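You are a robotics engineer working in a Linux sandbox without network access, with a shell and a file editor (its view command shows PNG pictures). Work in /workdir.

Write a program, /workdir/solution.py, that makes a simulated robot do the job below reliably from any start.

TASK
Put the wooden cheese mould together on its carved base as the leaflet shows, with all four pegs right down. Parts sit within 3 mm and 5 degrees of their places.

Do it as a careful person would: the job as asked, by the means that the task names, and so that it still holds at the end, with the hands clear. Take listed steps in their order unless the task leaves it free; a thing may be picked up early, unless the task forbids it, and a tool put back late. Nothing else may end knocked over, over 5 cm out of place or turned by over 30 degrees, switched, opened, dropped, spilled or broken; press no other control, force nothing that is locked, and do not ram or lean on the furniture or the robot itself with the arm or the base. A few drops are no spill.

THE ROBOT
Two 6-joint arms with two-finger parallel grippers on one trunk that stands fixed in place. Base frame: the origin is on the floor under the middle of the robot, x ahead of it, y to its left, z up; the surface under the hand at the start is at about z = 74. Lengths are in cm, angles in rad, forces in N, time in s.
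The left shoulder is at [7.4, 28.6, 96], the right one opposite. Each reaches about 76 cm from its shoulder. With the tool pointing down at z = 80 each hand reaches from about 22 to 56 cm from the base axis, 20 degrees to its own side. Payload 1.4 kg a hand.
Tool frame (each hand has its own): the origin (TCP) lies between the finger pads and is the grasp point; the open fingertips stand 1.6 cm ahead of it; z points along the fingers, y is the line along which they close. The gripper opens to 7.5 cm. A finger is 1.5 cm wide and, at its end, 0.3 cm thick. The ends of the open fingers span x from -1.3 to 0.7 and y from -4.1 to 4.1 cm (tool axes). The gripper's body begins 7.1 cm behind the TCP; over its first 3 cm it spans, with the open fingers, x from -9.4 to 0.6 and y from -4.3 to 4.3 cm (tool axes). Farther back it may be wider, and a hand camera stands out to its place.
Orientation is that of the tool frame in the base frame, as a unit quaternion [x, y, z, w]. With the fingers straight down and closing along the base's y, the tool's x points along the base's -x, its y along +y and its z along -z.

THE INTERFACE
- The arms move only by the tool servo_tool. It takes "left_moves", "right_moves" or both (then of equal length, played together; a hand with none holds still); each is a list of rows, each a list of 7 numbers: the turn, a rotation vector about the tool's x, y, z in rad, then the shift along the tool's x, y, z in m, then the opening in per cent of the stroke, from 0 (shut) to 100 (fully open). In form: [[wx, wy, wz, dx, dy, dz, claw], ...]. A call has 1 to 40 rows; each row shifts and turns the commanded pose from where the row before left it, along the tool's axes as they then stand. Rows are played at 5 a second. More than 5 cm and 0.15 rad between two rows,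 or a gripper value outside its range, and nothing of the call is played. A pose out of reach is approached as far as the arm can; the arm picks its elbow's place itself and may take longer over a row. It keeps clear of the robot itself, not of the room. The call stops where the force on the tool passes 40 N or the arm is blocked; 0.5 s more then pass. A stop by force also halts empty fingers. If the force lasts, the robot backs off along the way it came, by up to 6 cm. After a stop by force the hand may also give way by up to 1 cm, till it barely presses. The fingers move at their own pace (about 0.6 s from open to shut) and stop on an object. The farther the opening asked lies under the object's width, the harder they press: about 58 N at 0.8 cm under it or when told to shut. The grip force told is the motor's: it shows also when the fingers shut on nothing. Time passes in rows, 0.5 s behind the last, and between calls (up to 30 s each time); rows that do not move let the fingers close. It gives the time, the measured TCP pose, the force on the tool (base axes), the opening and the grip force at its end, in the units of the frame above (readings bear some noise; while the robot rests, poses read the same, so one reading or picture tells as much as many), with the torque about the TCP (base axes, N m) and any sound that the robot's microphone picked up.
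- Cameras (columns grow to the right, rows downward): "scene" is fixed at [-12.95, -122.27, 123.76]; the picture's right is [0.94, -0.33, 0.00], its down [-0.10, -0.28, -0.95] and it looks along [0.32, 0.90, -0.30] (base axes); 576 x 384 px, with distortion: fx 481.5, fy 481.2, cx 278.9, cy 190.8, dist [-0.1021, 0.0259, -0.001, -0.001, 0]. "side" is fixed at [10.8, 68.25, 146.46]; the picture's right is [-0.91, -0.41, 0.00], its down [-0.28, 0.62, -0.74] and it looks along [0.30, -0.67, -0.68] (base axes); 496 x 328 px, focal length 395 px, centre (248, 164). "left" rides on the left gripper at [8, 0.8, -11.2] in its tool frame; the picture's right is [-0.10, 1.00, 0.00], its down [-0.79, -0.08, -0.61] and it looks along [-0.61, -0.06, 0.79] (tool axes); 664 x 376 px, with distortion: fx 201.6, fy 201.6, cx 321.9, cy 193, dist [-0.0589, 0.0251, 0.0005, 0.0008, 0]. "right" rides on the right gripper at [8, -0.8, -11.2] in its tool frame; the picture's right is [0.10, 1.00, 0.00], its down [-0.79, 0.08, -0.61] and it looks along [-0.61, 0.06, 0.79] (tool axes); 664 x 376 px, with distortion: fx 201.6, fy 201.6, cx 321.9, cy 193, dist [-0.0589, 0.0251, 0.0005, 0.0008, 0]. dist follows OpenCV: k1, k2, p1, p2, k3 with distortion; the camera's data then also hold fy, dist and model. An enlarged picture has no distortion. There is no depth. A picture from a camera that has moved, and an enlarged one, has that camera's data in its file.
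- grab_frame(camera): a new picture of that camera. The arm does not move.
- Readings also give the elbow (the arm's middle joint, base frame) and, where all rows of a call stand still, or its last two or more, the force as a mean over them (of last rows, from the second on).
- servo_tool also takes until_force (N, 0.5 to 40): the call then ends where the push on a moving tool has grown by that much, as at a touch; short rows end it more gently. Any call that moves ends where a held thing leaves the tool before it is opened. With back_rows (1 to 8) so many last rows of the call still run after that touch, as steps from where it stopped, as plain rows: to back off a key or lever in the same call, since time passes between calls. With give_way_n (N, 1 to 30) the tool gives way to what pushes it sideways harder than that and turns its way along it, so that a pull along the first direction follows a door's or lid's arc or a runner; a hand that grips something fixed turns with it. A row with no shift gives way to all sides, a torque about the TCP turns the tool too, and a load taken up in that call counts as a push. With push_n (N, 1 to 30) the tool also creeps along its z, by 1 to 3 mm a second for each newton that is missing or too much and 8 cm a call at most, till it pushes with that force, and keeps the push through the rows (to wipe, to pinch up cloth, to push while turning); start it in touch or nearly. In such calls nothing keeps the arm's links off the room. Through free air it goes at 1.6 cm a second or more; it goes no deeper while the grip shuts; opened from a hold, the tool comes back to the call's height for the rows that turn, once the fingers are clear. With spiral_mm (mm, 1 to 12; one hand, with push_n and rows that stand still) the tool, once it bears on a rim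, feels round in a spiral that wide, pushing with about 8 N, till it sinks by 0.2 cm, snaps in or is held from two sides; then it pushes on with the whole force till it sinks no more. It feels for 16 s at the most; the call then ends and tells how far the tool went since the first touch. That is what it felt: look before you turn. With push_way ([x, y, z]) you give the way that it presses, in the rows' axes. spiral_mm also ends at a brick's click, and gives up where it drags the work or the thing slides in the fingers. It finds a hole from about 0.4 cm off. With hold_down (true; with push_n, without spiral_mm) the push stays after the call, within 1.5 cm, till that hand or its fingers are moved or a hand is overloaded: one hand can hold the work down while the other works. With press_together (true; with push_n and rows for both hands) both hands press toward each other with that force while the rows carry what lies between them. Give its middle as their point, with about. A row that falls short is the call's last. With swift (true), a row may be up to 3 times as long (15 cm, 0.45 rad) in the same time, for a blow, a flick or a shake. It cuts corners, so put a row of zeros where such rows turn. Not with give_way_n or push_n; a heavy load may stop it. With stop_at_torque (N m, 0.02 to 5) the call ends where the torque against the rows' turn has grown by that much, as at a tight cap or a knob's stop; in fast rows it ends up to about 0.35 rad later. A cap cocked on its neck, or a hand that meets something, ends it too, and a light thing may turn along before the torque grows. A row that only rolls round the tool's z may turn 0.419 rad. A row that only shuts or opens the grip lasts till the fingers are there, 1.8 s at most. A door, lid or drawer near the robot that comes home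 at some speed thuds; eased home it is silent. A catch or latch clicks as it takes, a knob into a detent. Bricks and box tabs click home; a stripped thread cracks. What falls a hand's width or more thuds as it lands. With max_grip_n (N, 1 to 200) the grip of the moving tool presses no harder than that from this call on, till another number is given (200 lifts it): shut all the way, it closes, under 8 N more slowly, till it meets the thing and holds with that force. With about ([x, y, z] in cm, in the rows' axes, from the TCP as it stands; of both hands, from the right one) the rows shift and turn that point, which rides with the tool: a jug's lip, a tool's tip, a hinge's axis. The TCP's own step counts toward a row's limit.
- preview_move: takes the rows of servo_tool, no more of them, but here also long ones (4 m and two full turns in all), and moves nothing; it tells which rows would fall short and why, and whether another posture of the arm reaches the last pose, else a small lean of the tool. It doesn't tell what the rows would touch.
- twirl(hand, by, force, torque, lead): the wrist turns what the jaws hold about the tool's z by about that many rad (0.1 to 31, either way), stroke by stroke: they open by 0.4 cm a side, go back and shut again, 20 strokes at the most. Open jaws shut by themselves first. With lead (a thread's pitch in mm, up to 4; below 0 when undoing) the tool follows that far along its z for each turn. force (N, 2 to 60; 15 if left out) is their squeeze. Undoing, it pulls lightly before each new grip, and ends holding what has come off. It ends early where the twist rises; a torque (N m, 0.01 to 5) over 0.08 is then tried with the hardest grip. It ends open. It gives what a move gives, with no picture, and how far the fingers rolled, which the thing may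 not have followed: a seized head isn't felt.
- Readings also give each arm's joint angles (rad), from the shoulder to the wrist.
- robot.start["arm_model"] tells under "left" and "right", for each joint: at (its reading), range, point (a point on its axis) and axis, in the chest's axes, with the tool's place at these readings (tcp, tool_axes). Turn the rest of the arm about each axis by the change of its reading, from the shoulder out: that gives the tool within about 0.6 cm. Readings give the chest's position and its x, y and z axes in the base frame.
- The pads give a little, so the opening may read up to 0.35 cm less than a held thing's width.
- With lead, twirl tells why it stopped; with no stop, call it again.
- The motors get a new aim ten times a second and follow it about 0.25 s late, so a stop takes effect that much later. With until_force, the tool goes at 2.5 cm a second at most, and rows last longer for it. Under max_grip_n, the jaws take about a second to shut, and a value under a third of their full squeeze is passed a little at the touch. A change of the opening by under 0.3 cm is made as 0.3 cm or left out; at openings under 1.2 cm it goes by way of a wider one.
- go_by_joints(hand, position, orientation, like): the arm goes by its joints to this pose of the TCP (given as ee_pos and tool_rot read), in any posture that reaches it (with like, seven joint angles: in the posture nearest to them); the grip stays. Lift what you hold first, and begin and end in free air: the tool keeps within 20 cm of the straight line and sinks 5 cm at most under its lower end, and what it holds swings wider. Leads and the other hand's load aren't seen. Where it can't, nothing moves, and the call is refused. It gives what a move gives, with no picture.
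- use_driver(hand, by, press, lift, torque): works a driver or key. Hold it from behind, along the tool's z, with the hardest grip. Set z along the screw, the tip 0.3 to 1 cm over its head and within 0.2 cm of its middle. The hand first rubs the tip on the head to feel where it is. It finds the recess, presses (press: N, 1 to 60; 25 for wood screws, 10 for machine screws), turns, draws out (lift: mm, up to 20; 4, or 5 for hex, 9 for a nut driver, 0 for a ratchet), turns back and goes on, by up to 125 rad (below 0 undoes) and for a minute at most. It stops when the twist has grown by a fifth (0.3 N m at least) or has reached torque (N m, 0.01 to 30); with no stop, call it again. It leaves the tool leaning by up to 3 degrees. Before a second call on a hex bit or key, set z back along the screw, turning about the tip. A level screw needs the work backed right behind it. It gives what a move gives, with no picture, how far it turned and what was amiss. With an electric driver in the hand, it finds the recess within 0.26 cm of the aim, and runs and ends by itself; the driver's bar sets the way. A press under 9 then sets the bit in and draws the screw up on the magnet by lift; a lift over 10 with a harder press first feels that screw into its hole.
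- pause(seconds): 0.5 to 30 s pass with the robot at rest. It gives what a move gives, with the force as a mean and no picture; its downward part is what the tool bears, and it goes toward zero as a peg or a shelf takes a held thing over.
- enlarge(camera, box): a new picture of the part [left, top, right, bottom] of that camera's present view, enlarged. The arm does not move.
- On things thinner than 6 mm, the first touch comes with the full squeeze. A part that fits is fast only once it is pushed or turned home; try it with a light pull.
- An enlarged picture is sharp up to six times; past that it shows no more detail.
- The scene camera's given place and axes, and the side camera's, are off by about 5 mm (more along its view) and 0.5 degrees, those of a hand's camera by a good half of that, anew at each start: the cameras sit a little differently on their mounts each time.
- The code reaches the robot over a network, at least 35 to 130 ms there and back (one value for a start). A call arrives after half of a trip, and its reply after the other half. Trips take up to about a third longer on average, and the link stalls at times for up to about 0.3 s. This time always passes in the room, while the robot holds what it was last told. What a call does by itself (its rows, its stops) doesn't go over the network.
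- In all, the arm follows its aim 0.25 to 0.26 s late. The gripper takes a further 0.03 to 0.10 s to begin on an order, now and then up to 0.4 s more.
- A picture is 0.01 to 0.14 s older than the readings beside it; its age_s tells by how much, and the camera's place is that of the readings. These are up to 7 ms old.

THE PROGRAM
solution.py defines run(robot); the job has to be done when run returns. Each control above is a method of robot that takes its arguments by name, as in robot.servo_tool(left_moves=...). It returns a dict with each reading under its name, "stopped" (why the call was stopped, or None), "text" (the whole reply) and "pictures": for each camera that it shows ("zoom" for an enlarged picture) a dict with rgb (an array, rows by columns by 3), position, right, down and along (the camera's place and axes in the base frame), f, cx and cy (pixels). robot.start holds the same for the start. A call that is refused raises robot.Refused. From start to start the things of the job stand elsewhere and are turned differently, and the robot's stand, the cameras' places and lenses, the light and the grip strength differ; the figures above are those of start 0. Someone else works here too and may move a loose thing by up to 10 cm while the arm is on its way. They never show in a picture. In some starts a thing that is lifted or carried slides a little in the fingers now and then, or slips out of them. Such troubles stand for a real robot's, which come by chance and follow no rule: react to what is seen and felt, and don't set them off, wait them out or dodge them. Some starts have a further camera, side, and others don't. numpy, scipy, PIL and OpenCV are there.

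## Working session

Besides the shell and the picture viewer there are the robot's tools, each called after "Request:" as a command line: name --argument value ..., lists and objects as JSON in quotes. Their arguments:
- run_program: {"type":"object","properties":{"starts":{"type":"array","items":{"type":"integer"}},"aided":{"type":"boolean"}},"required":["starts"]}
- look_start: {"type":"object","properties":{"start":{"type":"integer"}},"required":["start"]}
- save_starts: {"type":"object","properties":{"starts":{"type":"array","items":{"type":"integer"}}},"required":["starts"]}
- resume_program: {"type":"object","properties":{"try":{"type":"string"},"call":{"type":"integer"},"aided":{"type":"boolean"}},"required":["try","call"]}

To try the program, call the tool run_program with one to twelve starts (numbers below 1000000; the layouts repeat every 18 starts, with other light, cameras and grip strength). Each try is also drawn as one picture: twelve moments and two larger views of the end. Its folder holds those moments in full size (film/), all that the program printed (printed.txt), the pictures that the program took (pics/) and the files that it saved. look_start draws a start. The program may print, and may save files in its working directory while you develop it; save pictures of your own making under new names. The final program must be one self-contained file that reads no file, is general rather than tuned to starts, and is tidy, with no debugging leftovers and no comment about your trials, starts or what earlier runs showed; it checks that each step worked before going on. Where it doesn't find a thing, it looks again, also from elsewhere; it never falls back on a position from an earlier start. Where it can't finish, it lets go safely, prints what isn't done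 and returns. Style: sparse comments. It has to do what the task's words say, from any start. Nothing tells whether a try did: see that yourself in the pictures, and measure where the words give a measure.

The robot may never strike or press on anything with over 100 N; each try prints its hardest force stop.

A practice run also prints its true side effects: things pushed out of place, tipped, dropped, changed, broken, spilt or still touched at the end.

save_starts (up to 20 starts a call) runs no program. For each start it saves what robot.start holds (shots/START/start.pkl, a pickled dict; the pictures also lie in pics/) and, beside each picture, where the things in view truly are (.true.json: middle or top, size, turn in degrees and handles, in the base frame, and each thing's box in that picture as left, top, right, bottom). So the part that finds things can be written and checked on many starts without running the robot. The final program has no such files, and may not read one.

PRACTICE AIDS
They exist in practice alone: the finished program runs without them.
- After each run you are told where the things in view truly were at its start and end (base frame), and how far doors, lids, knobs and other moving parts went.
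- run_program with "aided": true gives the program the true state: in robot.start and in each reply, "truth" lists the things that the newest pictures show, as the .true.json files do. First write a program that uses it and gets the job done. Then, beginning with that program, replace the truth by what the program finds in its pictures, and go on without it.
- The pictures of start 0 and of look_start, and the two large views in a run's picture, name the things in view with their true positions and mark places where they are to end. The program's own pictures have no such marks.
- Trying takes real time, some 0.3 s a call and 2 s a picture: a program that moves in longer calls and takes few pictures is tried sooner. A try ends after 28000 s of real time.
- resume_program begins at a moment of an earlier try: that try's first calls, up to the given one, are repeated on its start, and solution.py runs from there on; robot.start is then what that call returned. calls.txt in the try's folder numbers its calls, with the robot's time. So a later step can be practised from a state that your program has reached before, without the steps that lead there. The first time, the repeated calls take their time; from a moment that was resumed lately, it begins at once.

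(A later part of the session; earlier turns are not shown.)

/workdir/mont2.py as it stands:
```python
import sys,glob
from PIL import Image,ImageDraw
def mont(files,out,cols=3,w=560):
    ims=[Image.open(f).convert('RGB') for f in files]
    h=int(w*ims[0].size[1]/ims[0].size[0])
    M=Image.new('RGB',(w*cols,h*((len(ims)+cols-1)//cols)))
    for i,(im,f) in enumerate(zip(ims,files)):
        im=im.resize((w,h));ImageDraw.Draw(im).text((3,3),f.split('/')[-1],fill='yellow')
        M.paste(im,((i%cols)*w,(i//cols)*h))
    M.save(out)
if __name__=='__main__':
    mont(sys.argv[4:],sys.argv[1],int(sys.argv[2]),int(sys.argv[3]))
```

```bash
cd /workdir && awk '/^\[238 /{f=1} f' runs/032_start3/log.txt | cut -c1-170 | grep -v "^\S* \S*             " | head -120
```

```text
[238 384s]    slide miss [-0.04 -0.08 -0.35] [-0.33  0.30 -0.18] F [-0.3, -1.4, 1.0]
[238 384s] >> put_peg
[241 395s] look right base 0.81 [ 44.02  -2.57 129.13] err [0.25] [ 0.29 -0.52] f 329 
[241 395s]        HELD peg 1.00 [-7.01  5.64 10.53 -0.25 -1.29 -3.35] true-est [ 0.36  0.04 -0.13] grip [-0.03  0.01  7.16]
[242 398s]    slide miss [ 0.00 -0.22 -0.35] [-0.43  0.29  0.24] F [0.1, -0.3, -0.8]
[243 398s] look right base 0.85 [ 44.02  -2.61 129.20] err [0.27] [ 0.52 -0.45] f 364 
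[243 398s]        HELD peg 0.99 [-7.39  5.52  8.37 -0.67 -0.24 -0.47] true-est [ 0.34  0.01 -0.07] grip [-0.08 -0.00  7.22]
[245 400s]    settle True 2 [-0.01 -0.07 -0.12] [0.26 0.27 0.39]
[246 403s]    slide miss [-0.15 -0.05 -0.31] [0.02 0.30 0.38] F [-0.9, -0.3, 0.3]
[247 403s] look right base 0.88 [ 44.24  -2.83 129.52] err [0.06] [-0.18 -0.92] f 547 
[247 403s]        HELD peg 0.90 [-7.59  5.58  6.22 -0.79  1.61 -0.88] true-est [-0.01  0.03  0.18] grip [-0.13 -0.02  7.25]
[249 406s]    settle True 2 [-0.12 -0.13 -0.48] [ 0.55  1.04 -0.04]
[250 406s] look right base 0.88 [ 44.35  -2.90 129.52] err [0.09] [-0.30 -1.26] f 543 
[250 406s]        HELD peg 0.91 [-6.96  5.60  6.10 -0.76 -3.06 -0.12] true-est [-0.21 -0.11  0.00] grip [ 0.03 -0.02  7.16]
[255 412s]    settle False 5 [-0.17 -0.08 -0.47] [-1.45 -0.81 -0.54]
[256 412s] look right base 0.88 [ 44.28  -2.84 129.53] err [0.08] [-0.43 -1.42] f 569 
[256 412s]        HELD peg 0.92 [-8.02  5.57  5.98 -0.54  2.59  0.32] true-est [ 0.02 -0.07  0.02] grip [-0.06 -0.01  7.18]
[260 418s]    settle True 4 [-0.07 -0.09 -0.38] [ 0.66  0.90 -0.87]
[261 420s]    sink 1.18 [-0.05 -0.06 -0.52] F [-0.9, -0.7, 2.6]
[262 422s]    press [-0.00 -0.00 -4.00] moved [ 0.03  0.00 -0.09] F [0.4, -0.4, 4.0]
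[263 423s]    press [-0.00 -0.00 -8.00] moved [ 0.02 -0.07 -0.10] F [0.1, -0.2, 8.4]
[265 424s] look right base 0.87 [ 44.30  -2.86 129.50] err [0.10] [-0.68 -1.49] f 555 
[265 424s]        HELD peg 0.88 [-7.04  5.86  5.75  0.63 -6.08  0.61] true-est [-0.12 -0.02 -0.33] grip [0.32 0.00 6.78]
[266 427s]    sink -0.50 [-0.06  0.16  0.59] F [-0.7, -0.1, -0.4]
[267 427s] look right base 0.91 [ 44.40  -2.90 129.45] err [0.07] [-0.45 -1.36] f 539 
[267 427s]        HELD peg 0.88 [-6.90  5.69  6.06 -0.05 -5.53  0.65] true-est [-0.19 -0.09 -0.04] grip [0.16 0.00 7.04]
[272 433s]    settle False 5 [-0.15 -0.02 -0.37] [-2.55 -2.50 -2.04]
[273 433s] look right base 0.86 [ 44.31  -2.91 129.50] err [0.09] [-0.49 -1.43] f 578 
[273 433s]        HELD peg 0.96 [-8.31  5.48  5.86 -0.25  4.32  1.82] true-est [-0.14 -0.08  0.25] grip [-0.26 -0.01  7.39]
[278 439s]    settle False 5 [-0.05 -0.20 -0.43] [ 1.46  2.01 -0.49]
[279 439s] look right base 0.91 [ 44.30  -2.84 129.59] err [0.09] [-0.43 -1.33] f 543 
[279 439s]        HELD peg 0.92 [-7.60  5.60  6.27 -0.81  2.76  0.20] true-est [-0.13 -0.07  0.23] grip [-0.24 -0.02  7.35]
[284 445s]    settle False 5 [-0.14 -0.04 -0.43] [0.79 1.85 0.42]
[285 447s]    sink 1.23 [-0.23 -0.11 -0.97] F [-1.5, -0.3, -0.2]
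[286 448s]    press [-0.00 -0.00 -4.00] moved [ 0.03  0.03 -0.11] F [0.0, -0.9, 5.2]
[287 450s]    press [-0.00 -0.00 -8.00] moved [ 0.07 -0.14 -0.14] F [0.0, -0.2, 11.0]
[288 452s]    press [-0.00 -0.00 -8.00] moved [ 0.08 -0.05 -0.05] F [0.0, 0.4, 12.9]
[289 453s]    press [ -0.00  -0.00 -12.00] moved [-0.00  0.01 -0.06] F [-1.0, -0.5, 15.5]
[290 455s]    press [ -0.00  -0.00 -16.00] moved [ 0.02 -0.04 -0.07] F [-1.7, -0.8, 19.3]
[291 457s]    press [ -0.00  -0.00 -20.00] moved [ 0.75 -0.90 -0.61] F [1.7, -2.5, 20.7]
[292 458s]    press [ -0.00  -0.00 -24.00] moved [-0.92 -1.31 -3.27] F [1.0, -0.5, 17.3]
[294 459s] look right base 0.74 [ 44.05  -2.69 129.44] err [0.18] [-1.02 -2.24] f 601 
[294 459s]        HELD peg 0.97 [-10.19   7.21   1.32   2.16   3.52  -1.59] true-est [-0.20 -0.17  0.09] grip [-0.17 -0.03  7.25]
[295 462s] >> release
[296 463s]    claw 2.9 2.92
[297 466s]    slide miss [-0.02  0.02  0.04] [-0.03  0.05 -0.00] F [0.5, -0.4, 0.7]
[298 466s] look right base 0.63 [ 44.27  -2.82 129.63] err [-0.01] [-0.39 -2.26] f 369 
[298 466s] MOVE peg [ 22.82 -15.47] seat [7.20 5.82] risk 0.0 right skew 0 hold [-0.06  0.00  7.05] tilt 5 yaw -50
[301 476s] look right peg block 0.97 [ 22.40  -9.30 -89.66] err [-0.19] [-0.64 -1.40] f 381 
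[302 479s]    slide miss [0.06 0.11 0.06] [ 0.20 -0.33  0.22] F [0.6, -0.5, 0.1]
[303 479s] look right peg block 0.98 [ 22.45  -9.27 -89.61] err [-0.12] [-0.73 -1.30] f 371 
[304 481s]    slide miss [ 0.01  0.09 -0.04] [ 0.40 -0.31  0.01] F [0.7, 0.0, -0.1]
[305 482s]    claw 0 1.52
[306 485s]    slide miss [-0.22 -0.16 -0.26] [-0.56  0.68 -0.07] F [-0.1, -0.5, 0.0]
[306 485s] >> put_peg
[308 490s] look right base 0.57 [ 44.27  -2.82 129.63] err [-0.12] [-0.73 -1.30] f 325 FAILED
[308 490s]        HELD peg 1.00 [   4.27   24.86    0.37   -0.63    0.38 -174.18] true-est [  2.38 -18.76  10.03] grip [-0.01  0.00  7.09]
[309 490s] look right base 0.56 [ 44.27  -2.82 129.63] err [-0.12] [-0.73 -1.30] f 278 FAILED
[309 490s]        HELD peg 1.00 [   4.27   24.86    0.37   -0.63    0.38 -174.18] true-est [  2.38 -18.76  10.03] grip [-0.01  0.00  7.09]
[309 490s] TROUBLE the base is not where it was
```

```bash
cd /workdir && awk '/put_slotted/{f=1} f' runs/032_start13/log.txt | cut -c1-150 | head -64; python3 mont2.py /tmp/m.png 2 664 runs/032_start0/fit094.jpg runs/032_start0/fit095.jpg
```

```text
[81 142s] >> put_slotted
[83 146s] look left base 0.93 [ 41.43  -1.17 -79.51] err [-0.27] [2.32 0.10] f 255 
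[83 146s]             tenon 0.94 [  -0.08   -5.77    1.37   -0.22    0.35 -179.84] true-est [-0.11  0.00  0.03]
[83 146s]        HELD slott 0.98 [-11.99   0.74   4.12   1.68   0.96  89.40] true-est [0.03 0.10 0.18] grip [-0.52 -0.00  4.96]
[83 146s]             tenon 0.93 [-0.16  5.80  1.38  0.40 -0.22  0.39] true-est [ 0.06 -0.03  0.02]
[84 150s]    slide miss [ 0.39 -0.24  0.23] [-0.54 -0.64 -0.03] F [-0.1, 0.2, -0.7]
[85 150s] look left base 0.87 [ 41.44  -1.21 -79.22] err [-0.19] [2.19 0.53] f 276 
[85 150s]             tenon 0.96 [ -0.14  -5.83   1.46   0.38   0.29 179.84] true-est [-0.05  0.02 -0.06]
[85 150s]        HELD slott 0.92 [-11.03  -0.40   1.86   0.67   0.92  89.73] true-est [0.09 0.02 0.05] grip [-0.53 -0.00  4.95]
[85 150s]             tenon 0.70 [-0.11  5.80  1.37  0.33 -0.14 -0.01] true-est [ 0.01 -0.03  0.03]
[87 153s]    settle True 2 [-0.01 -0.09 -0.10] [ 0.10 -0.04 -0.27]
[88 154s]    sink 0.35 [-0.06  0.02 -0.08] F [-0.2, -0.1, 0.7]
[89 154s] look left base 0.86 [ 41.47  -1.09 -79.18] err [-0.18] [2.11 0.54] f 266 
[89 154s]             tenon 0.95 [ -0.10  -5.82   1.45   0.52   0.30 179.89] true-est [-0.09  0.01 -0.05]
[89 154s]        HELD slott 0.92 [-10.44  -0.10   1.39  -0.07   0.49  90.16] true-est [0.01 0.05 0.11] grip [-0.53  0.01  4.99]
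[89 154s]             tenon 0.67 [-0.13  5.80  1.37  0.35 -0.21 -0.09] true-est [ 0.03 -0.03  0.03]
[91 157s]    settle True 2 [ 0.10 -0.15  0.00] [ 0.21 -0.35  0.01]
[92 157s] look left base 0.86 [ 41.46  -1.14 -79.31] err [-0.22] [2.09 0.62] f 267 
[92 157s]             tenon 0.94 [ -0.09  -5.82   1.44   0.49   0.32 179.90] true-est [-0.10  0.01 -0.04]
[92 157s]        HELD slott 0.95 [-10.41  -0.10   1.36  -0.13   0.43  90.13] true-est [-0.02  0.04  0.14] grip [-0.53  0.01  4.99]
[92 157s]             tenon 0.72 [-0.13  5.79  1.36  0.39 -0.26 -0.08] true-est [ 0.04 -0.02  0.04]
[93 158s]    settle True 1 [ 0.09 -0.18  0.00] [ 0.31 -0.40 -0.14]
[94 158s] look left base 0.87 [ 41.49  -1.14 -79.32] err [-0.24] [2.12 0.67] f 267 
[94 158s]             tenon 0.95 [ -0.08  -5.83   1.44   0.53   0.32 179.94] true-est [-0.11  0.02 -0.04]
[94 158s]        HELD slott 0.97 [-10.38  -0.11   1.36  -0.20   0.44  90.15] true-est [0.05 0.03 0.14] grip [-0.53  0.01  4.99]
[94 158s]             tenon 0.67 [-0.12  5.79  1.36  0.42 -0.24  0.00] true-est [ 0.03 -0.02  0.04]
[97 161s]    settle True 3 [ 0.11 -0.16  0.03] [ 0.32 -0.33 -0.11]
[98 164s]    slide miss [ 0.14 -0.23 -0.12] [ 0.20 -0.12  0.08] F [-1.5, 1.2, -0.9]
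[99 164s] look left base 0.89 [ 41.39  -1.23 -79.44] err [-0.20] [2.05 0.60] f 267 
[99 164s]             tenon 0.95 [ -0.08  -5.82   1.44   0.56   0.24 179.91] true-est [-0.01 -0.01 -0.04]
[99 164s]        HELD slott 0.98 [-9.20 -0.03  1.47 -0.30  0.04 90.03] true-est [0.02 0.04 0.13] grip [-0.53  0.01  4.97]
[99 164s]             tenon 0.73 [ 0.38  5.78  1.38  0.26 -0.12 -0.35] true-est [ 0.03 -0.02  0.02]
[100 166s]    slide miss [ 0.18 -0.10  0.42] [-0.29 -0.63 -0.01] F [0.5, 0.1, -1.6]
[101 166s] look left base 0.86 [ 41.54  -1.07 -78.99] err [-0.21] [2.10 0.56] f 271 
[101 166s]             tenon 0.94 [  -0.14   -5.83    1.46    0.53    0.29 -179.91] true-est [-0.05  0.02 -0.06]
[101 166s]        HELD slott 0.89 [-10.61  -0.30   1.65   0.53   0.43  89.50] true-est [ 0.11  0.06 -0.05] grip [-0.53  0.00  4.90]
[101 166s]             tenon 0.69 [ 0.41  5.79  1.38  0.27 -0.15 -0.27] true-est [ 0.00 -0.03  0.02]
[103 169s]    settle True 2 [-0.09  0.07 -0.19] [-0.08  0.33 -0.02]
[104 171s]    sink 0.44 [-0.05  0.02 -0.11] F [0.1, 0.1, 0.6]
[105 171s] look left base 0.87 [ 41.51  -1.03 -79.18] err [-0.20] [2.11 0.48] f 266 
[105 171s]             tenon 0.97 [  -0.10   -5.83    1.43    0.47    0.30 -179.77] true-est [-0.10  0.02 -0.03]
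[105 171s]        HELD slott 0.98 [-10.31   0.01   1.45   0.03  -0.08  90.23] true-est [-0.01  0.04  0.05] grip [-0.53  0.01  4.95]
[105 171s]             tenon 0.69 [ 0.42  5.79  1.36  0.34 -0.17 -0.15] true-est [-0.01 -0.03  0.04]
[106 174s]    slide miss [ 0.05 -0.07 -0.06] [ 0.07 -0.00 -0.14] F [-0.4, 0.5, -1.2]
[107 174s] look left base 0.89 [ 41.44  -1.19 -79.32] err [-0.22] [2.04 0.57] f 268 
[107 174s]             tenon 0.95 [ -0.07  -5.80   1.44   0.57   0.31 179.71] true-est [-0.02 -0.03 -0.04]
[107 174s]        HELD slott 0.97 [-8.61  0.04  1.45 -0.10 -0.09 90.29] true-est [0.05 0.04 0.05] grip [-0.54  0.00  4.94]
[107 174s]             tenon 0.75 [ 0.94  5.77  1.36  0.34 -0.17 -0.25] true-est [-0.02 -0.02  0.04]
[108 176s]    slide miss [ 0.24 -0.19  0.47] [-0.48 -0.76 -0.17] F [0.8, -0.5, -1.4]
[109 176s] look left base 0.86 [ 41.52  -1.14 -79.09] err [-0.19] [2.20 0.59] f 272 
[109 176s]             tenon 0.94 [  -0.13   -5.83    1.47    0.46    0.29 -179.90] true-est [-0.06  0.02 -0.07]
[109 176s]        HELD slott 0.92 [-10.83  -0.25   1.63   0.71   0.18  89.97] true-est [ 0.00 -0.02 -0.02] grip [-0.55  0.00  4.89]
[109 176s]             tenon 0.71 [ 0.96  5.78  1.36  0.11 -0.19 -0.22] true-est [-0.04 -0.04  0.04]
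[111 179s]    settle True 2 [-0.11 -0.05 -0.19] [ 0.14  0.53 -0.08]
[112 181s]    sink 0.44 [-0.07  0.01 -0.11] F [1.3, -0.3, 0.2]
[113 181s] look left base 0.90 [ 41.49  -1.09 -79.38] err [-0.17] [2.18 0.55] f 265 
[113 181s]             tenon 0.94 [  -0.07   -5.85    1.45    0.52    0.29 -179.61] true-est [-0.13  0.04 -0.05]
[113 181s]        HELD slott 0.97 [-10.39  -0.08   1.43  -0.02   0.34  90.22] true-est [0.07 0.10 0.07] grip [-0.53  0.01  4.94]
[113 181s]             tenon 0.71 [ 0.94  5.78  1.35  0.22 -0.19 -0.09] true-est [-0.02 -0.04  0.05]
[114 182s]    settle True 1 [ 0.10 -0.11 -0.00] [ 0.09 -0.18 -0.00]
[115 182s] look left base 0.88 [ 41.40  -1.20 -79.39] err [-0.25] [2.10 0.55] f 269 
[115 182s]             tenon 0.93 [  -0.07   -5.82    1.42    0.42    0.33 -179.75] true-est [-0.12  0.02 -0.02]
[115 182s]        HELD slott 1.00 [-10.35  -0.04   1.35  -0.06   0.34  90.02] true-est [0.04 0.06 0.15] grip [-0.53  0.01  4.97]
[115 182s]             tenon 0.70 [ 0.96  5.77  1.35  0.24 -0.21 -0.09] true-est [-0.04 -0.03  0.05]
```

View /tmp/m.png

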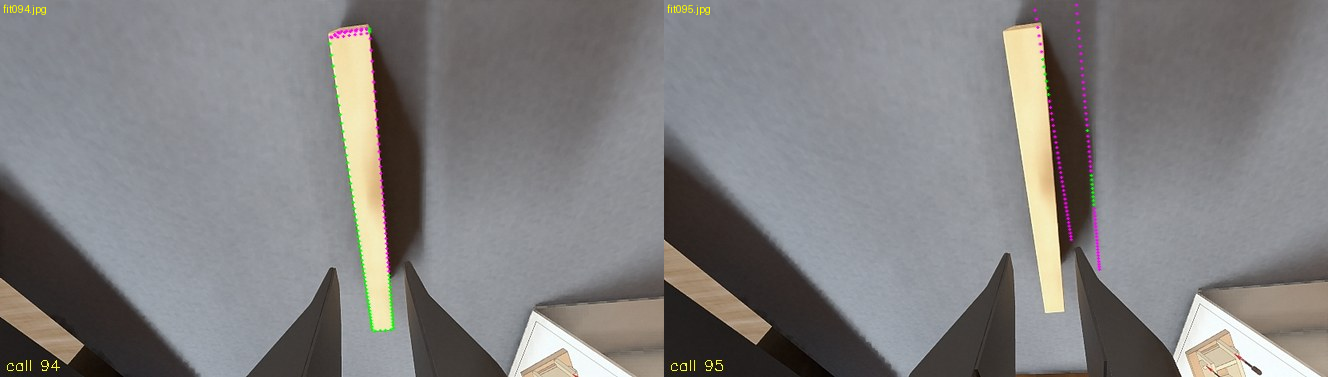

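```bash
cd /workdir && python3 mont2.py /tmp/m.png 2 664 runs/032_start3/fit171.jpg runs/032_start3/fit212.jpg runs/032_start3/fit256.jpg runs/032_start3/fit265.jpg runs/032_start3/fit279.jpg runs/032_start13/fit107.jpg; grep -A6 -E "^\[(171|176|182|186|221|226|230) .*look" runs/032_start3/log.txt | cut -c1-140
```

```text
[171 278s] look right base 0.89 [ 44.56  -3.46 129.15] err [0.14] [ 0.92 -1.78] f 450 
[171 278s]             tenon 0.97 [  -0.07   -5.82    1.37    0.80   -0.04 -179.93] true-est [-0.05 -0.02  0.03]
[171 278s]             slott 0.96 [  5.87   0.06   1.36   0.05   0.05 -90.09] true-est [-0.01 -0.09  0.04]
[171 278s]             tenon 0.00 [ 0.00  5.75  1.40 -0.41  0.12  0.03] true-est [ 0.11  0.02 -0.00]
[171 278s]             slott 0.87 [ -5.85  -0.02   1.30  -0.30   0.04 -89.99] true-est [0.03 0.13 0.10]
[171 278s]        HELD peg 1.00 [ -7.32  -5.83   5.84  -0.04   0.52 -90.31] true-est [-0.02  0.11  0.06] grip [-0.77 -0.02  7.05]
[172 280s]    sink 1.16 [-0.06  0.05 -0.53] F [-0.8, 0.0, 1.1]
--
[176 284s] look right base 0.92 [ 44.56  -3.45 129.14] err [0.16] [ 0.69 -1.88] f 467 
[176 284s]             tenon 0.98 [ -0.08  -5.83   1.43   0.75   0.38 179.75] true-est [-0.02 -0.01  0.07]
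[176 284s]             slott 0.94 [  5.94   0.01   1.41  -0.06   0.01 -90.62] true-est [-0.09 -0.05 -0.01]
[176 284s]             tenon 0.00 [ 0.00  5.75  1.40 -0.41  0.12  0.03] true-est [ 0.11  0.02 -0.00]
[176 284s]             slott 0.96 [ -5.85  -0.02   1.32   0.33  -0.18 -90.21] true-est [0.06 0.12 0.08]
[176 284s]        HELD peg 0.97 [ -7.28  -5.87   4.92  -0.01   0.41 -90.32] true-est [-0.06  0.15  0.08] grip [-0.79 -0.02  7.08]
[177 286s]    press [-0.00 -0.00 -8.00] moved [ 0.03  0.01 -0.46] F [0.4, -0.9, 11.2]
--
[182 292s] look right base 0.92 [ 44.56  -3.50 129.15] err [0.20] [ 0.36 -1.77] f 541 
[182 292s]             tenon 0.99 [ -0.13  -5.94   1.52   0.99   1.25 179.00] true-est [-0.06  0.07  0.08]
[182 292s]             slott 0.00 [  5.94   0.01   1.41  -0.06   0.01 -90.62] true-est [-0.09 -0.05  0.29]
[182 292s]             tenon 0.00 [ 0.00  5.75  1.40 -0.41  0.12  0.03] true-est [-0.03  0.00 -0.00]
[182 292s]             slott 0.96 [ -5.88  -0.02   1.32   1.60  -0.21 -90.22] true-est [0.02 0.10 0.09]
[182 292s]        HELD peg 1.00 [ -7.37  -5.87   2.16  -0.57   0.32 -90.40] true-est [0.00 0.14 0.05] grip [-0.75 -0.02  7.05]
[183 293s] >> release
--
[186 297s] look right base 0.92 [ 44.53  -3.45 129.06] err [0.12] [ 0.96 -1.54] f 296 
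[186 297s]             tenon 0.96 [ -0.14  -5.86   1.41   0.80   0.21 179.94] true-est [ 0.03  0.02 -0.01]
[186 297s]             slott 0.99 [  5.84   0.01   1.40  -0.16  -0.09 -90.35] true-est [ 0.10 -0.10  0.00]
[186 297s]             tenon 1.00 [ 0.08  5.83  1.40 -0.63  0.03 -0.08] true-est [ 0.03 -0.06  0.00]
[186 297s]             slott 0.98 [ -5.90  -0.01   1.35   0.02  -0.12 -90.22] true-est [0.10 0.12 0.05]
[186 297s]             peg 0.93 [ -7.33  -5.86   2.23  -1.56  -0.09 -90.00] true-est [0.04 0.13 0.08]
[186 297s] MOVE peg [ 23.49 -11.47] seat [ 7.20 -5.82] risk 0.0 left skew 0 hold [-0.12  0.00  7.04] tilt 10 yaw -51
--
[221 353s] look left base 0.88 [ 44.19  -2.33 126.34] err [-0.07] [ 0.92 -2.49] f 533 
[221 353s]             tenon 0.92 [  0.01  -5.82   1.40  -0.02  -0.26 179.76] true-est [-0.00  0.04  0.20]
[221 353s]             slott 0.95 [  5.86  -0.04   1.48  -0.88   0.25 -90.71] true-est [ 0.03 -0.04 -0.08]
[221 353s]             tenon 0.50 [-0.06  5.80  1.39 -0.15 -0.08  0.15] true-est [ 0.18 -0.00  0.01]
[221 353s]             slott 0.00 [ -5.83   0.03   1.39  -0.05   0.00 -89.98] true-est [-0.03  0.01  0.21]
[221 353s]             peg 0.00 [ -7.39  -5.77   2.12  -0.42   0.12 -90.00] true-est [0.31 0.08 0.68]
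[221 353s]        HELD peg 0.94 [   7.20   -5.86    2.30    0.02    0.42 -179.77] true-est [ 0.01 -0.06 -0.00] grip [0.02 0.01 7.27]
--
[226 359s] look left base 0.89 [ 44.24  -2.30 126.29] err [-0.01] [ 0.99 -2.38] f 529 
[226 359s]             tenon 0.91 [ -0.02  -5.82   1.41   0.05  -0.29 179.74] true-est [-0.03 -0.04  0.19]
[226 359s]             slott 0.95 [  5.88  -0.04   1.51  -0.92   0.19 -90.69] true-est [ 0.01 -0.04 -0.11]
[226 359s]             tenon 0.48 [-0.06  5.80  1.39 -0.15 -0.08  0.15] true-est [ 0.18 -0.00  0.01]
[226 359s]             slott 0.00 [ -5.83   0.03   1.39  -0.05   0.00 -89.98] true-est [-0.03  0.01  0.31]
[226 359s]             peg 0.00 [ -7.39  -5.77   2.12  -0.42   0.12 -90.00] true-est [ 0.25 -0.00  0.68]
[226 359s]        HELD peg 0.82 [   7.20   -5.87    2.22    0.24    0.10 -179.70] true-est [-0.01 -0.06 -0.02] grip [-0.01  0.01  7.24]
--
[230 364s] look left base 0.88 [ 44.18  -2.32 126.24] err [-0.08] [ 0.93 -2.87] f 336 
[230 364s]             tenon 0.94 [ -0.09  -5.83   1.42  -0.04   0.01 179.83] true-est [ 0.06 -0.02 -0.02]
[230 364s]             slott 0.92 [  5.87  -0.06   1.46   0.21   0.09 -90.69] true-est [ 0.08 -0.03 -0.06]
[230 364s]             tenon 0.81 [-0.04  5.81  1.39 -0.14 -0.16  0.28] true-est [ 0.16 -0.02  0.01]
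[230 364s]             slott 0.90 [ -5.95  -0.00   1.37   0.01  -0.06 -89.39] true-est [0.09 0.03 0.03]
[230 364s]             peg 1.00 [ -7.40  -5.77   2.15  -0.17   0.42 -90.00] true-est [ 0.14 -0.01  0.15]
[230 364s]             peg 0.95 [   7.19   -5.86    2.44    0.05    0.40 -180.00] true-est [-0.12 -0.08 -0.14]
```

View /tmp/m.png

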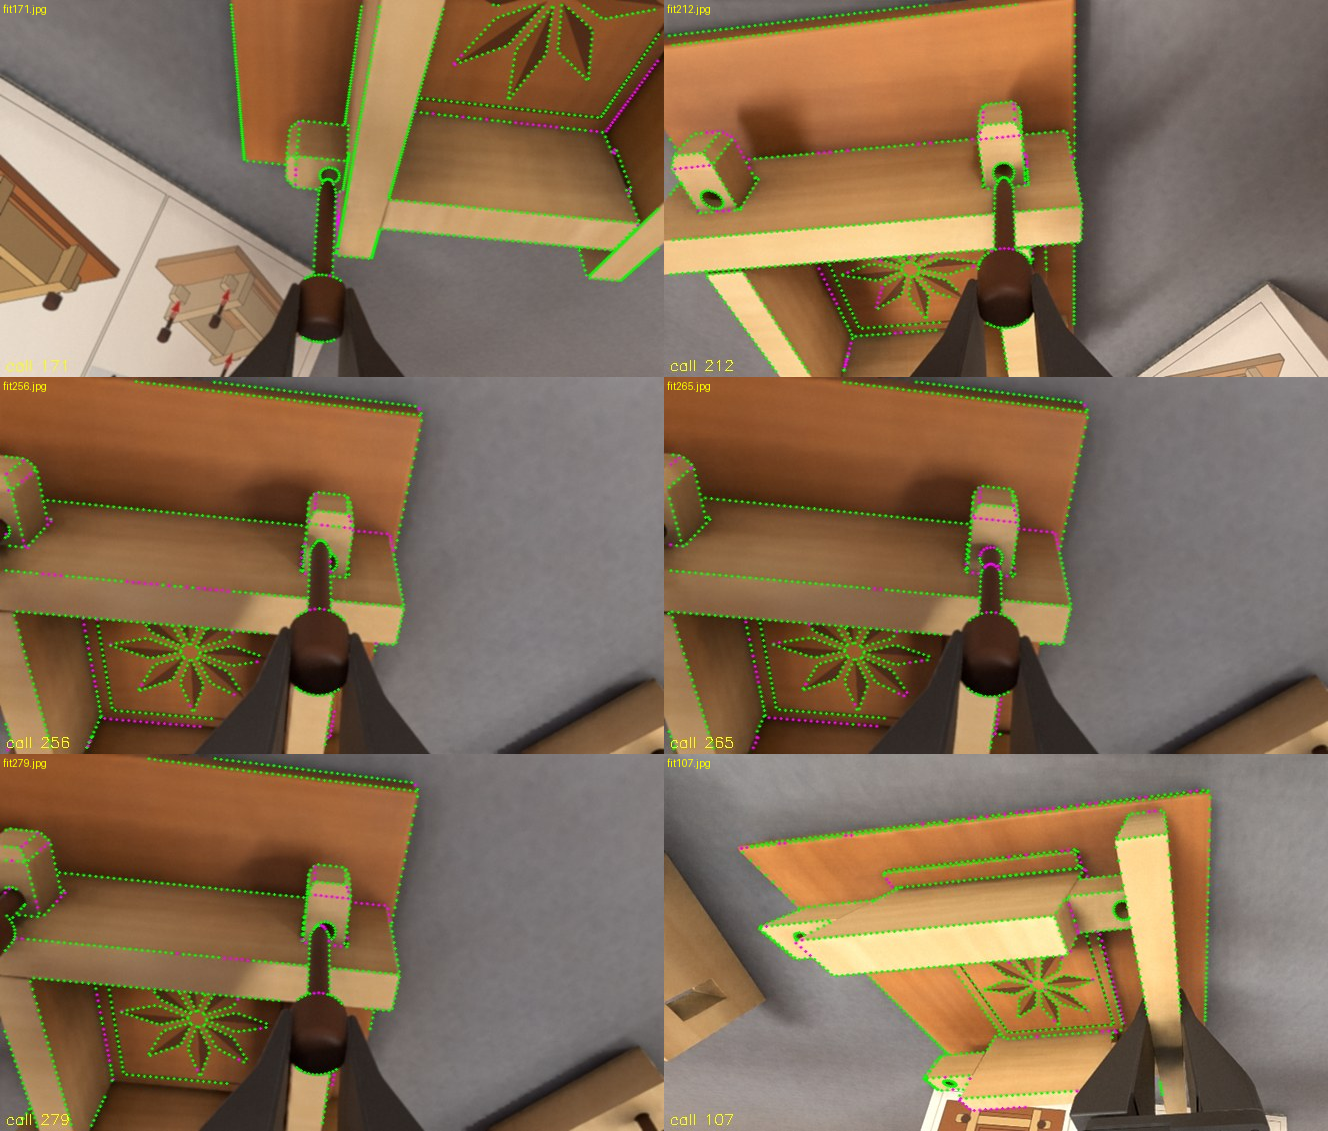

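View /workdir/runs/032_start15/film.png

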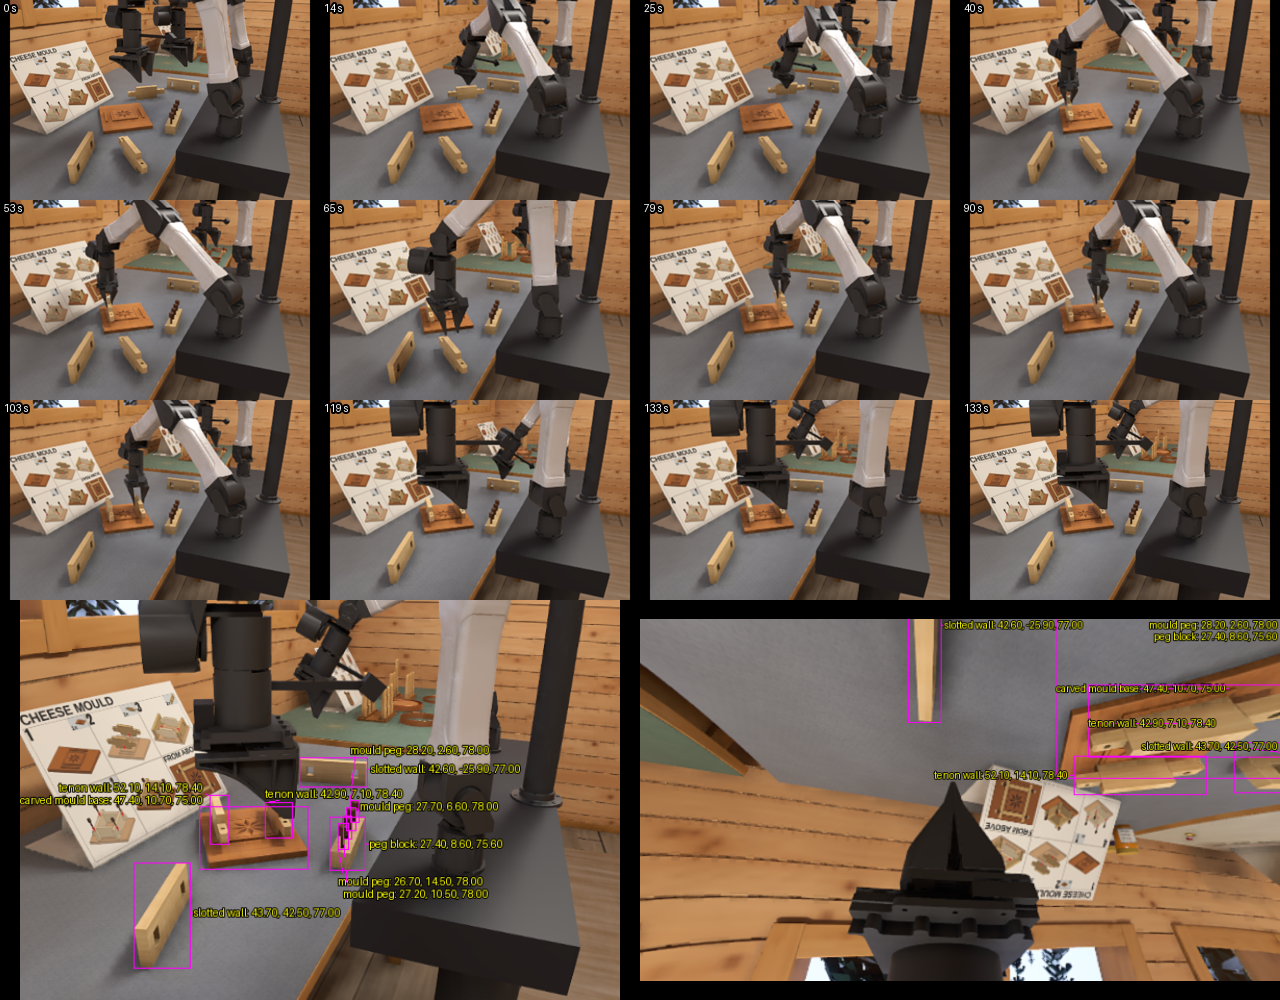

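```bash
cd /workdir && grep STOPPED runs/032_start15/log.txt; cat runs/032_start15/printed.txt; python3 - <<'EOF'
import cv2,numpy as np
im=cv2.imread('runs/032_start0/pics/094_zoom.png')[...,::-1].astype(float)
for y in (100,200):
    print(im[y,345:430:4].astype(int).tolist())
EOF
```

```text
[74 133s] STOPPED stopped in row 13 (right hand): the held thing left the tool; the commanded pose is now the measured one | t: 133.1 left_ee_pos: [24.0, 44.02, 97.57] left_tool_rot: [-0.296, 0.955, -0.001, 0.001] left_force: [-0.2, -0.6, -0.4] left_ft_torque: [0.01, 0.01, 0.01] left_finger_gap: 3.22 left_gripper_force: 0.0 left_joint angles: [-0.653, -0.002, 0.0, 1.843, 1.299, 1.567, -0.052] left_elbow: [7.51, 31.21, 122
TROUBLE a slotted wall slipped out of the right hand 74
p11.54 p11.93 p12.46 p14.50 s27.27 s33.13 t0.09 t0.22[ WARN:0@0.010] global loadsave.cpp:275 findDecoder imread_('runs/032_start0/pics/094_zoom.png'): can't open/read file: check file path/integrity
Traceback (most recent call last):
  File "<stdin>", line 2, in <module>
TypeError: 'NoneType' object is not subscriptable
```

```bash
cd /workdir && ls runs/032_start0/pics | tail -n 12; ls runs/032_start3/pics | wc -l; grep -h "grip" runs/026_start15/log.txt | awk '{print $1,$2,$4,$(NF-2),$(NF-1),$NF}' | awk 'NR%3==0' | head -30; ls *.py
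```

```text
113_zoom.json
113_zoom.png
117_zoom.json
117_zoom.png
118_zoom.json
118_zoom.png
119_scene.json
119_scene.png
120_left.json
120_left.png
121_right.json
121_right.png
162
[24 47s] tenon 0.02 -0.01 6.66]
[44 79s] tenon [0.08 0.00 5.75]
[74 134s] slott [-0.28 0.11 4.55]
[88 153s] slott [-0.30 0.10 4.59]
[99 165s] slott [-0.31 0.10 4.60]
[110 177s] slott [-0.31 0.10 4.61]
[128 196s] slott [-0.32 0.10 4.62]
[138 208s] slott [-0.32 0.09 4.63]
[151 223s] slott [-0.33 0.10 4.64]
[158 230s] slott [-0.33 0.10 4.65]
dev.py
kin0.py
lay.py
lay2.py
mont.py
mont2.py
solution.py
t1.py
t10.py
t11.py
t12.py
t13.py
t2.py
t20.py
t21.py
t3.py
t3b.py
t4.py
t5.py
t6.py
t7.py
t8.py
t9.py
t_ik.py
```

```bash
cd /workdir && for r in 026 032; do echo $r; grep -E "MOVE|grip|claw" runs/${r}_start15/log.txt | cut -c1-150 | head -24; done; for s in 0 6 9; do echo $s;  grep -E "MOVE|grip" runs/026_start$s/log.txt | grep -A1 MOVE | cut -c1-150; done
```

```text
026
[2 0s] MOVE tenon wall [ 48.00 -12.70] seat [0.00 5.82] risk 2.8 left skew 24 hold [-0.18  0.00  4.98] tilt 15 yaw -53
[11 21s]    claw 0 1.54
[14 32s]        HELD tenon 0.96 [-0.52  5.71  3.03  3.23 -0.02 -0.13] true-est [ 0.04 -0.04 -0.03] grip [ 0.02 -0.00  6.67]
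[16 34s]        HELD tenon 0.97 [-0.64  5.68  2.22  3.05  0.86 -0.26] true-est [-0.04 -0.03  0.08] grip [ 0.01 -0.00  6.67]
[24 47s]        HELD tenon 0.97 [-0.05  5.88  1.54  5.49 -0.04 -0.01] true-est [ 0.01 -0.17 -0.02] grip [ 0.02 -0.01  6.66]
[28 52s]        HELD tenon 0.97 [ 0.09  5.84  1.34 -0.00  0.05  0.22] true-est [-0.04 -0.12  0.06] grip [ 0.01 -0.00  6.67]
[29 53s]    claw 3.2 3.22
[31 56s] MOVE tenon wall [31.50 36.20] seat [ 0.00 -5.82] risk 0.0 left skew 0 hold [-0.06  0.00  5.00] tilt 5 yaw -52
[39 69s]    claw 0 1.54
[42 77s]        HELD tenon 0.97 [ 0.02 -6.33  3.66  4.46 -0.27 -0.76] true-est [ 0.06  0.00 -0.05] grip [ 0.08 -0.01  5.72]
[44 79s]        HELD tenon 0.98 [-0.54 -5.65  2.23  3.66  0.87  0.33] true-est [ 0.10  0.00 -0.02] grip [0.08 0.00 5.75]
[52 92s]        HELD tenon 0.98 [ 0.01 -5.82  1.67  5.78 -0.02  0.02] true-est [-0.05  0.06  0.05] grip [0.08 0.01 5.75]
[56 97s]        HELD tenon 0.98 [ 0.07 -5.81  1.46  0.33 -0.17  0.28] true-est [ 0.01  0.07 -0.06] grip [0.08 0.01 5.75]
[57 99s]    claw 3.2 3.22
[59 102s] MOVE slotted wall [ 35.00 -30.10] seat [5.80 0.00] risk 1.1 right skew 0 hold [-0.35  0.00  4.91] tilt 30 yaw 38
[71 124s]    claw 0 1.54
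[74 134s]        HELD slott 0.91 [11.71 -0.89  4.56  0.78  0.78 89.15] true-est [-0.19  0.06 -0.46] grip [-0.28  0.11  4.55]
[76 137s]        HELD slott 0.90 [10.74 -0.77  2.00  0.08  1.93 90.14] true-est [-0.15  0.26 -0.40] grip [-0.18  0.12  4.64]
[86 151s]        HELD slott 0.94 [10.13  0.15  1.78  0.39 -0.42 90.46] true-est [-0.07  0.11 -0.38] grip [-0.30  0.11  4.59]
[88 153s]        HELD slott 0.94 [ 9.94  0.18  1.82 -1.07 -0.47 89.41] true-est [-0.08  0.05 -0.42] grip [-0.30  0.10  4.59]
[90 155s]        HELD slott 0.95 [10.10 -0.34  1.98  0.19  0.90 89.88] true-est [-0.12  0.09 -0.38] grip [-0.31  0.10  4.60]
[95 161s]        HELD slott 0.94 [10.22  0.31  1.77 -0.13 -0.47 90.17] true-est [-0.07  0.03 -0.37] grip [-0.31  0.10  4.60]
[99 165s]        HELD slott 0.94 [10.22  0.31  1.77 -0.11 -0.47 90.17] true-est [-0.07  0.04 -0.37] grip [-0.31  0.10  4.60]
[103 169s]        HELD slott 0.94 [10.22  0.30  1.77 -0.13 -0.47 90.18] true-est [-0.07  0.04 -0.37] grip [-0.31  0.10  4.60]
032
[2 0s] MOVE tenon wall [ 48.00 -12.70] seat [0.00 5.82] risk 2.8 left skew 24 hold [-0.18  0.00  4.98] tilt 15 yaw -53
[4 9s]    claw 3.2 3.16
[12 23s]    claw 0 1.54
[15 33s]        HELD tenon 0.93 [-0.48  5.71  4.32  3.78 -0.79 -0.68] true-est [ 0.04 -0.01 -0.01] grip [ 0.09 -0.00  5.32]
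[17 36s]        HELD tenon 0.97 [-0.40  5.85  2.34  3.27  0.55 -0.24] true-est [ 0.01 -0.02  0.07] grip [0.09 0.00 5.32]
[26 51s]        HELD tenon 0.97 [ 0.07  5.89  1.47  6.06  0.03 -0.06] true-est [ 0.12 -0.13  0.05] grip [ 0.09 -0.00  5.33]
[30 56s]        HELD tenon 0.97 [0.19 5.84 1.34 0.16 0.01 0.18] true-est [ 0.10 -0.10  0.06] grip [0.09 0.00 5.33]
[31 57s]    claw 3.2 3.25
[33 60s] MOVE tenon wall [31.50 36.20] seat [ 0.00 -5.82] risk 0.0 left skew 0 hold [-0.06  0.00  5.00] tilt 5 yaw -52
[39 70s]    claw 0 1.54
[42 78s]        HELD tenon 0.97 [-0.07 -6.32  4.18  4.47  1.12 -0.63] true-est [-0.03 -0.00  0.03] grip [-0.06 -0.00  4.92]
[44 81s]        HELD tenon 0.98 [-0.15 -5.61  2.60  3.94  0.15  0.56] true-est [-0.07  0.02  0.00] grip [-0.06  0.01  4.92]
[54 96s]        HELD tenon 0.97 [ 0.08 -5.86  1.49  5.50 -0.13 -0.13] true-est [0.02 0.11 0.02] grip [-0.06  0.01  4.92]
[58 101s]        HELD tenon 0.98 [ 0.12 -5.89  1.47  0.42 -0.29  0.10] true-est [-0.04  0.15  0.03] grip [-0.06  0.02  4.91]
[59 102s]    claw 3.2 3.22
[61 105s] MOVE slotted wall [ 35.00 -30.10] seat [5.80 0.00] risk 1.1 right skew 0 hold [-0.35  0.00  4.91] tilt 30 yaw 38
[63 112s]    claw 3.2 3.16
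[72 127s]    claw 0 1.57
[74 133s] STOPPED stopped in row 13 (right hand): the held thing left the tool; the commanded pose is now the measured one | t: 133.1 left_ee_pos: [24
0
[2 0s] MOVE tenon wall [23.10 23.00] seat [ 0.00 -5.82] risk 0.3 left skew 0 hold [-0.12  0.00  4.99] tilt 10 yaw -7
[14 30s]        HELD tenon 0.97 [   0.91   -5.30    2.73    4.90    1.60 -179.69] true-est [-0.01  0.11 -0.01] grip [0.04 0.01 5.20]
--
[33 53s] MOVE tenon wall [ 30.80 -44.80] seat [0.00 5.82] risk 0.0 right skew 0 hold [-0.06  0.00  5.00] tilt 5 yaw -7
[44 77s]        HELD tenon 0.91 [  0.29   5.51   4.26   4.13   0.25 179.00] true-est [ 0.03 -0.04  0.05] grip [-0.23  0.01  4.91]
--
[61 103s] MOVE slotted wall [ 33.10 -26.10] seat [-5.80  0.00] risk 0.4 right skew 0 hold [-0.24  0.00  4.96] tilt 20 yaw 84
[70 124s]        HELD slott 1.00 [-10.72   0.14   3.29   2.52   1.22 -89.15] true-est [0.06 0.01 0.01] grip [-0.38  0.01  4.93]
6
[21 37s] MOVE tenon wall [47.50 23.20] seat [ 0.00 -5.82] risk 0.3 left skew 0 hold [-1.68  0.00  4.98] tilt 15 yaw -38
[31 60s]        HELD tenon 0.91 [   1.57   -6.68    3.85    3.03    0.76 -177.40] true-est [0.00 0.03 0.06] grip [-1.87 -0.24  5.10]
--
[50 89s] MOVE tenon wall [ 43.90 -25.50] seat [0.00 5.82] risk 0.0 right skew 0 hold [-0.06  0.00  5.00] tilt 5 yaw 140
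[61 116s]        HELD tenon 0.94 [-0.01  7.02  3.71  5.18 -0.15 -2.15] true-est [ 0.02 -0.07 -0.00] grip [-0.18  0.00  4.88]
--
[78 140s] MOVE slotted wall [ 52.40 -41.00] seat [-5.80  0.00] risk 0.5 right skew 0 hold [-1.74  0.00  4.96] tilt 20 yaw 52
[90 168s]        HELD slott 0.89 [-10.67   0.25   3.41   0.18   2.77 -90.64] true-est [ 0.09 -0.06  0.10] grip [-1.64  0.00  5.18]
9
[16 38s] MOVE tenon wall [ 40.40 -18.40] seat [ 0.00 -5.82] risk 4.9 right skew 0 hold [-3.40  0.00  4.87] tilt 35 yaw 67
[28 70s]        HELD tenon 0.90 [-0.68 -5.35  2.11  5.84  2.94  5.17] true-est [-0.02 -0.11  0.11] grip [-3.50  0.41  4.77]
--
[50 99s] MOVE tenon wall [40.50 35.20] seat [0.00 5.82] risk 0.0 left skew 0 hold [-0.06  0.00  5.00] tilt 5 yaw 63
[62 133s]        HELD tenon 1.00 [ 0.77  6.26  4.11  4.07 -1.11 -4.15] true-est [-0.04 -0.12  0.00] grip [0.05 0.01 4.99]
--
[81 156s] MOVE slotted wall [62.10 35.80] seat [5.80 0.00] risk 1.6 left skew 0 hold [-1.90  0.00  4.87] tilt 35 yaw -22
[93 182s]        HELD slott 0.93 [ 11.17   1.29   3.91  -0.31   2.88 -89.83] true-est [-0.16 -0.19 -0.61] grip [-1.79 -0.07  4.96]
```

```bash
cd /workdir && python3 mont2.py /tmp/m.png 2 664 runs/026_start15/fit074.jpg runs/026_start15/fit099.jpg runs/026_start9/fit093.jpg runs/032_start3/fit099.jpg; python3 - <<'EOF'
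import cv2,numpy as np,glob,json
print(sorted(glob.glob('runs/032_start0/pics/*'))[:6])
im=cv2.imread('runs/032_start0/fit094.jpg')[...,::-1].astype(float)
for y in (100,200):
    print(im[y,360:440:5].astype(int).tolist())
EOF
```

```text
['runs/032_start0/pics/000_left.json', 'runs/032_start0/pics/000_left.png', 'runs/032_start0/pics/000_right.json', 'runs/032_start0/pics/000_right.png', 'runs/032_start0/pics/000_scene.json', 'runs/032_start0/pics/000_scene.png']
[[244, 230, 183], [244, 228, 177], [239, 217, 167], [192, 52, 175], [48, 28, 17], [50, 34, 21], [51, 34, 24], [50, 36, 25], [62, 49, 43], [73, 63, 61], [74, 69, 65], [83, 75, 73], [88, 84, 83], [99, 97, 98], [116, 116, 118], [118, 118, 120]]
[[243, 231, 191], [245, 227, 181], [234, 201, 148], [228, 191, 139], [235, 182, 150], [59, 28, 36], [45, 36, 21], [49, 36, 28], [49, 36, 27], [52, 39, 30], [53, 40, 31], [53, 40, 31], [65, 58, 52], [106, 106, 108], [133, 136, 141], [141, 144, 149]]
```

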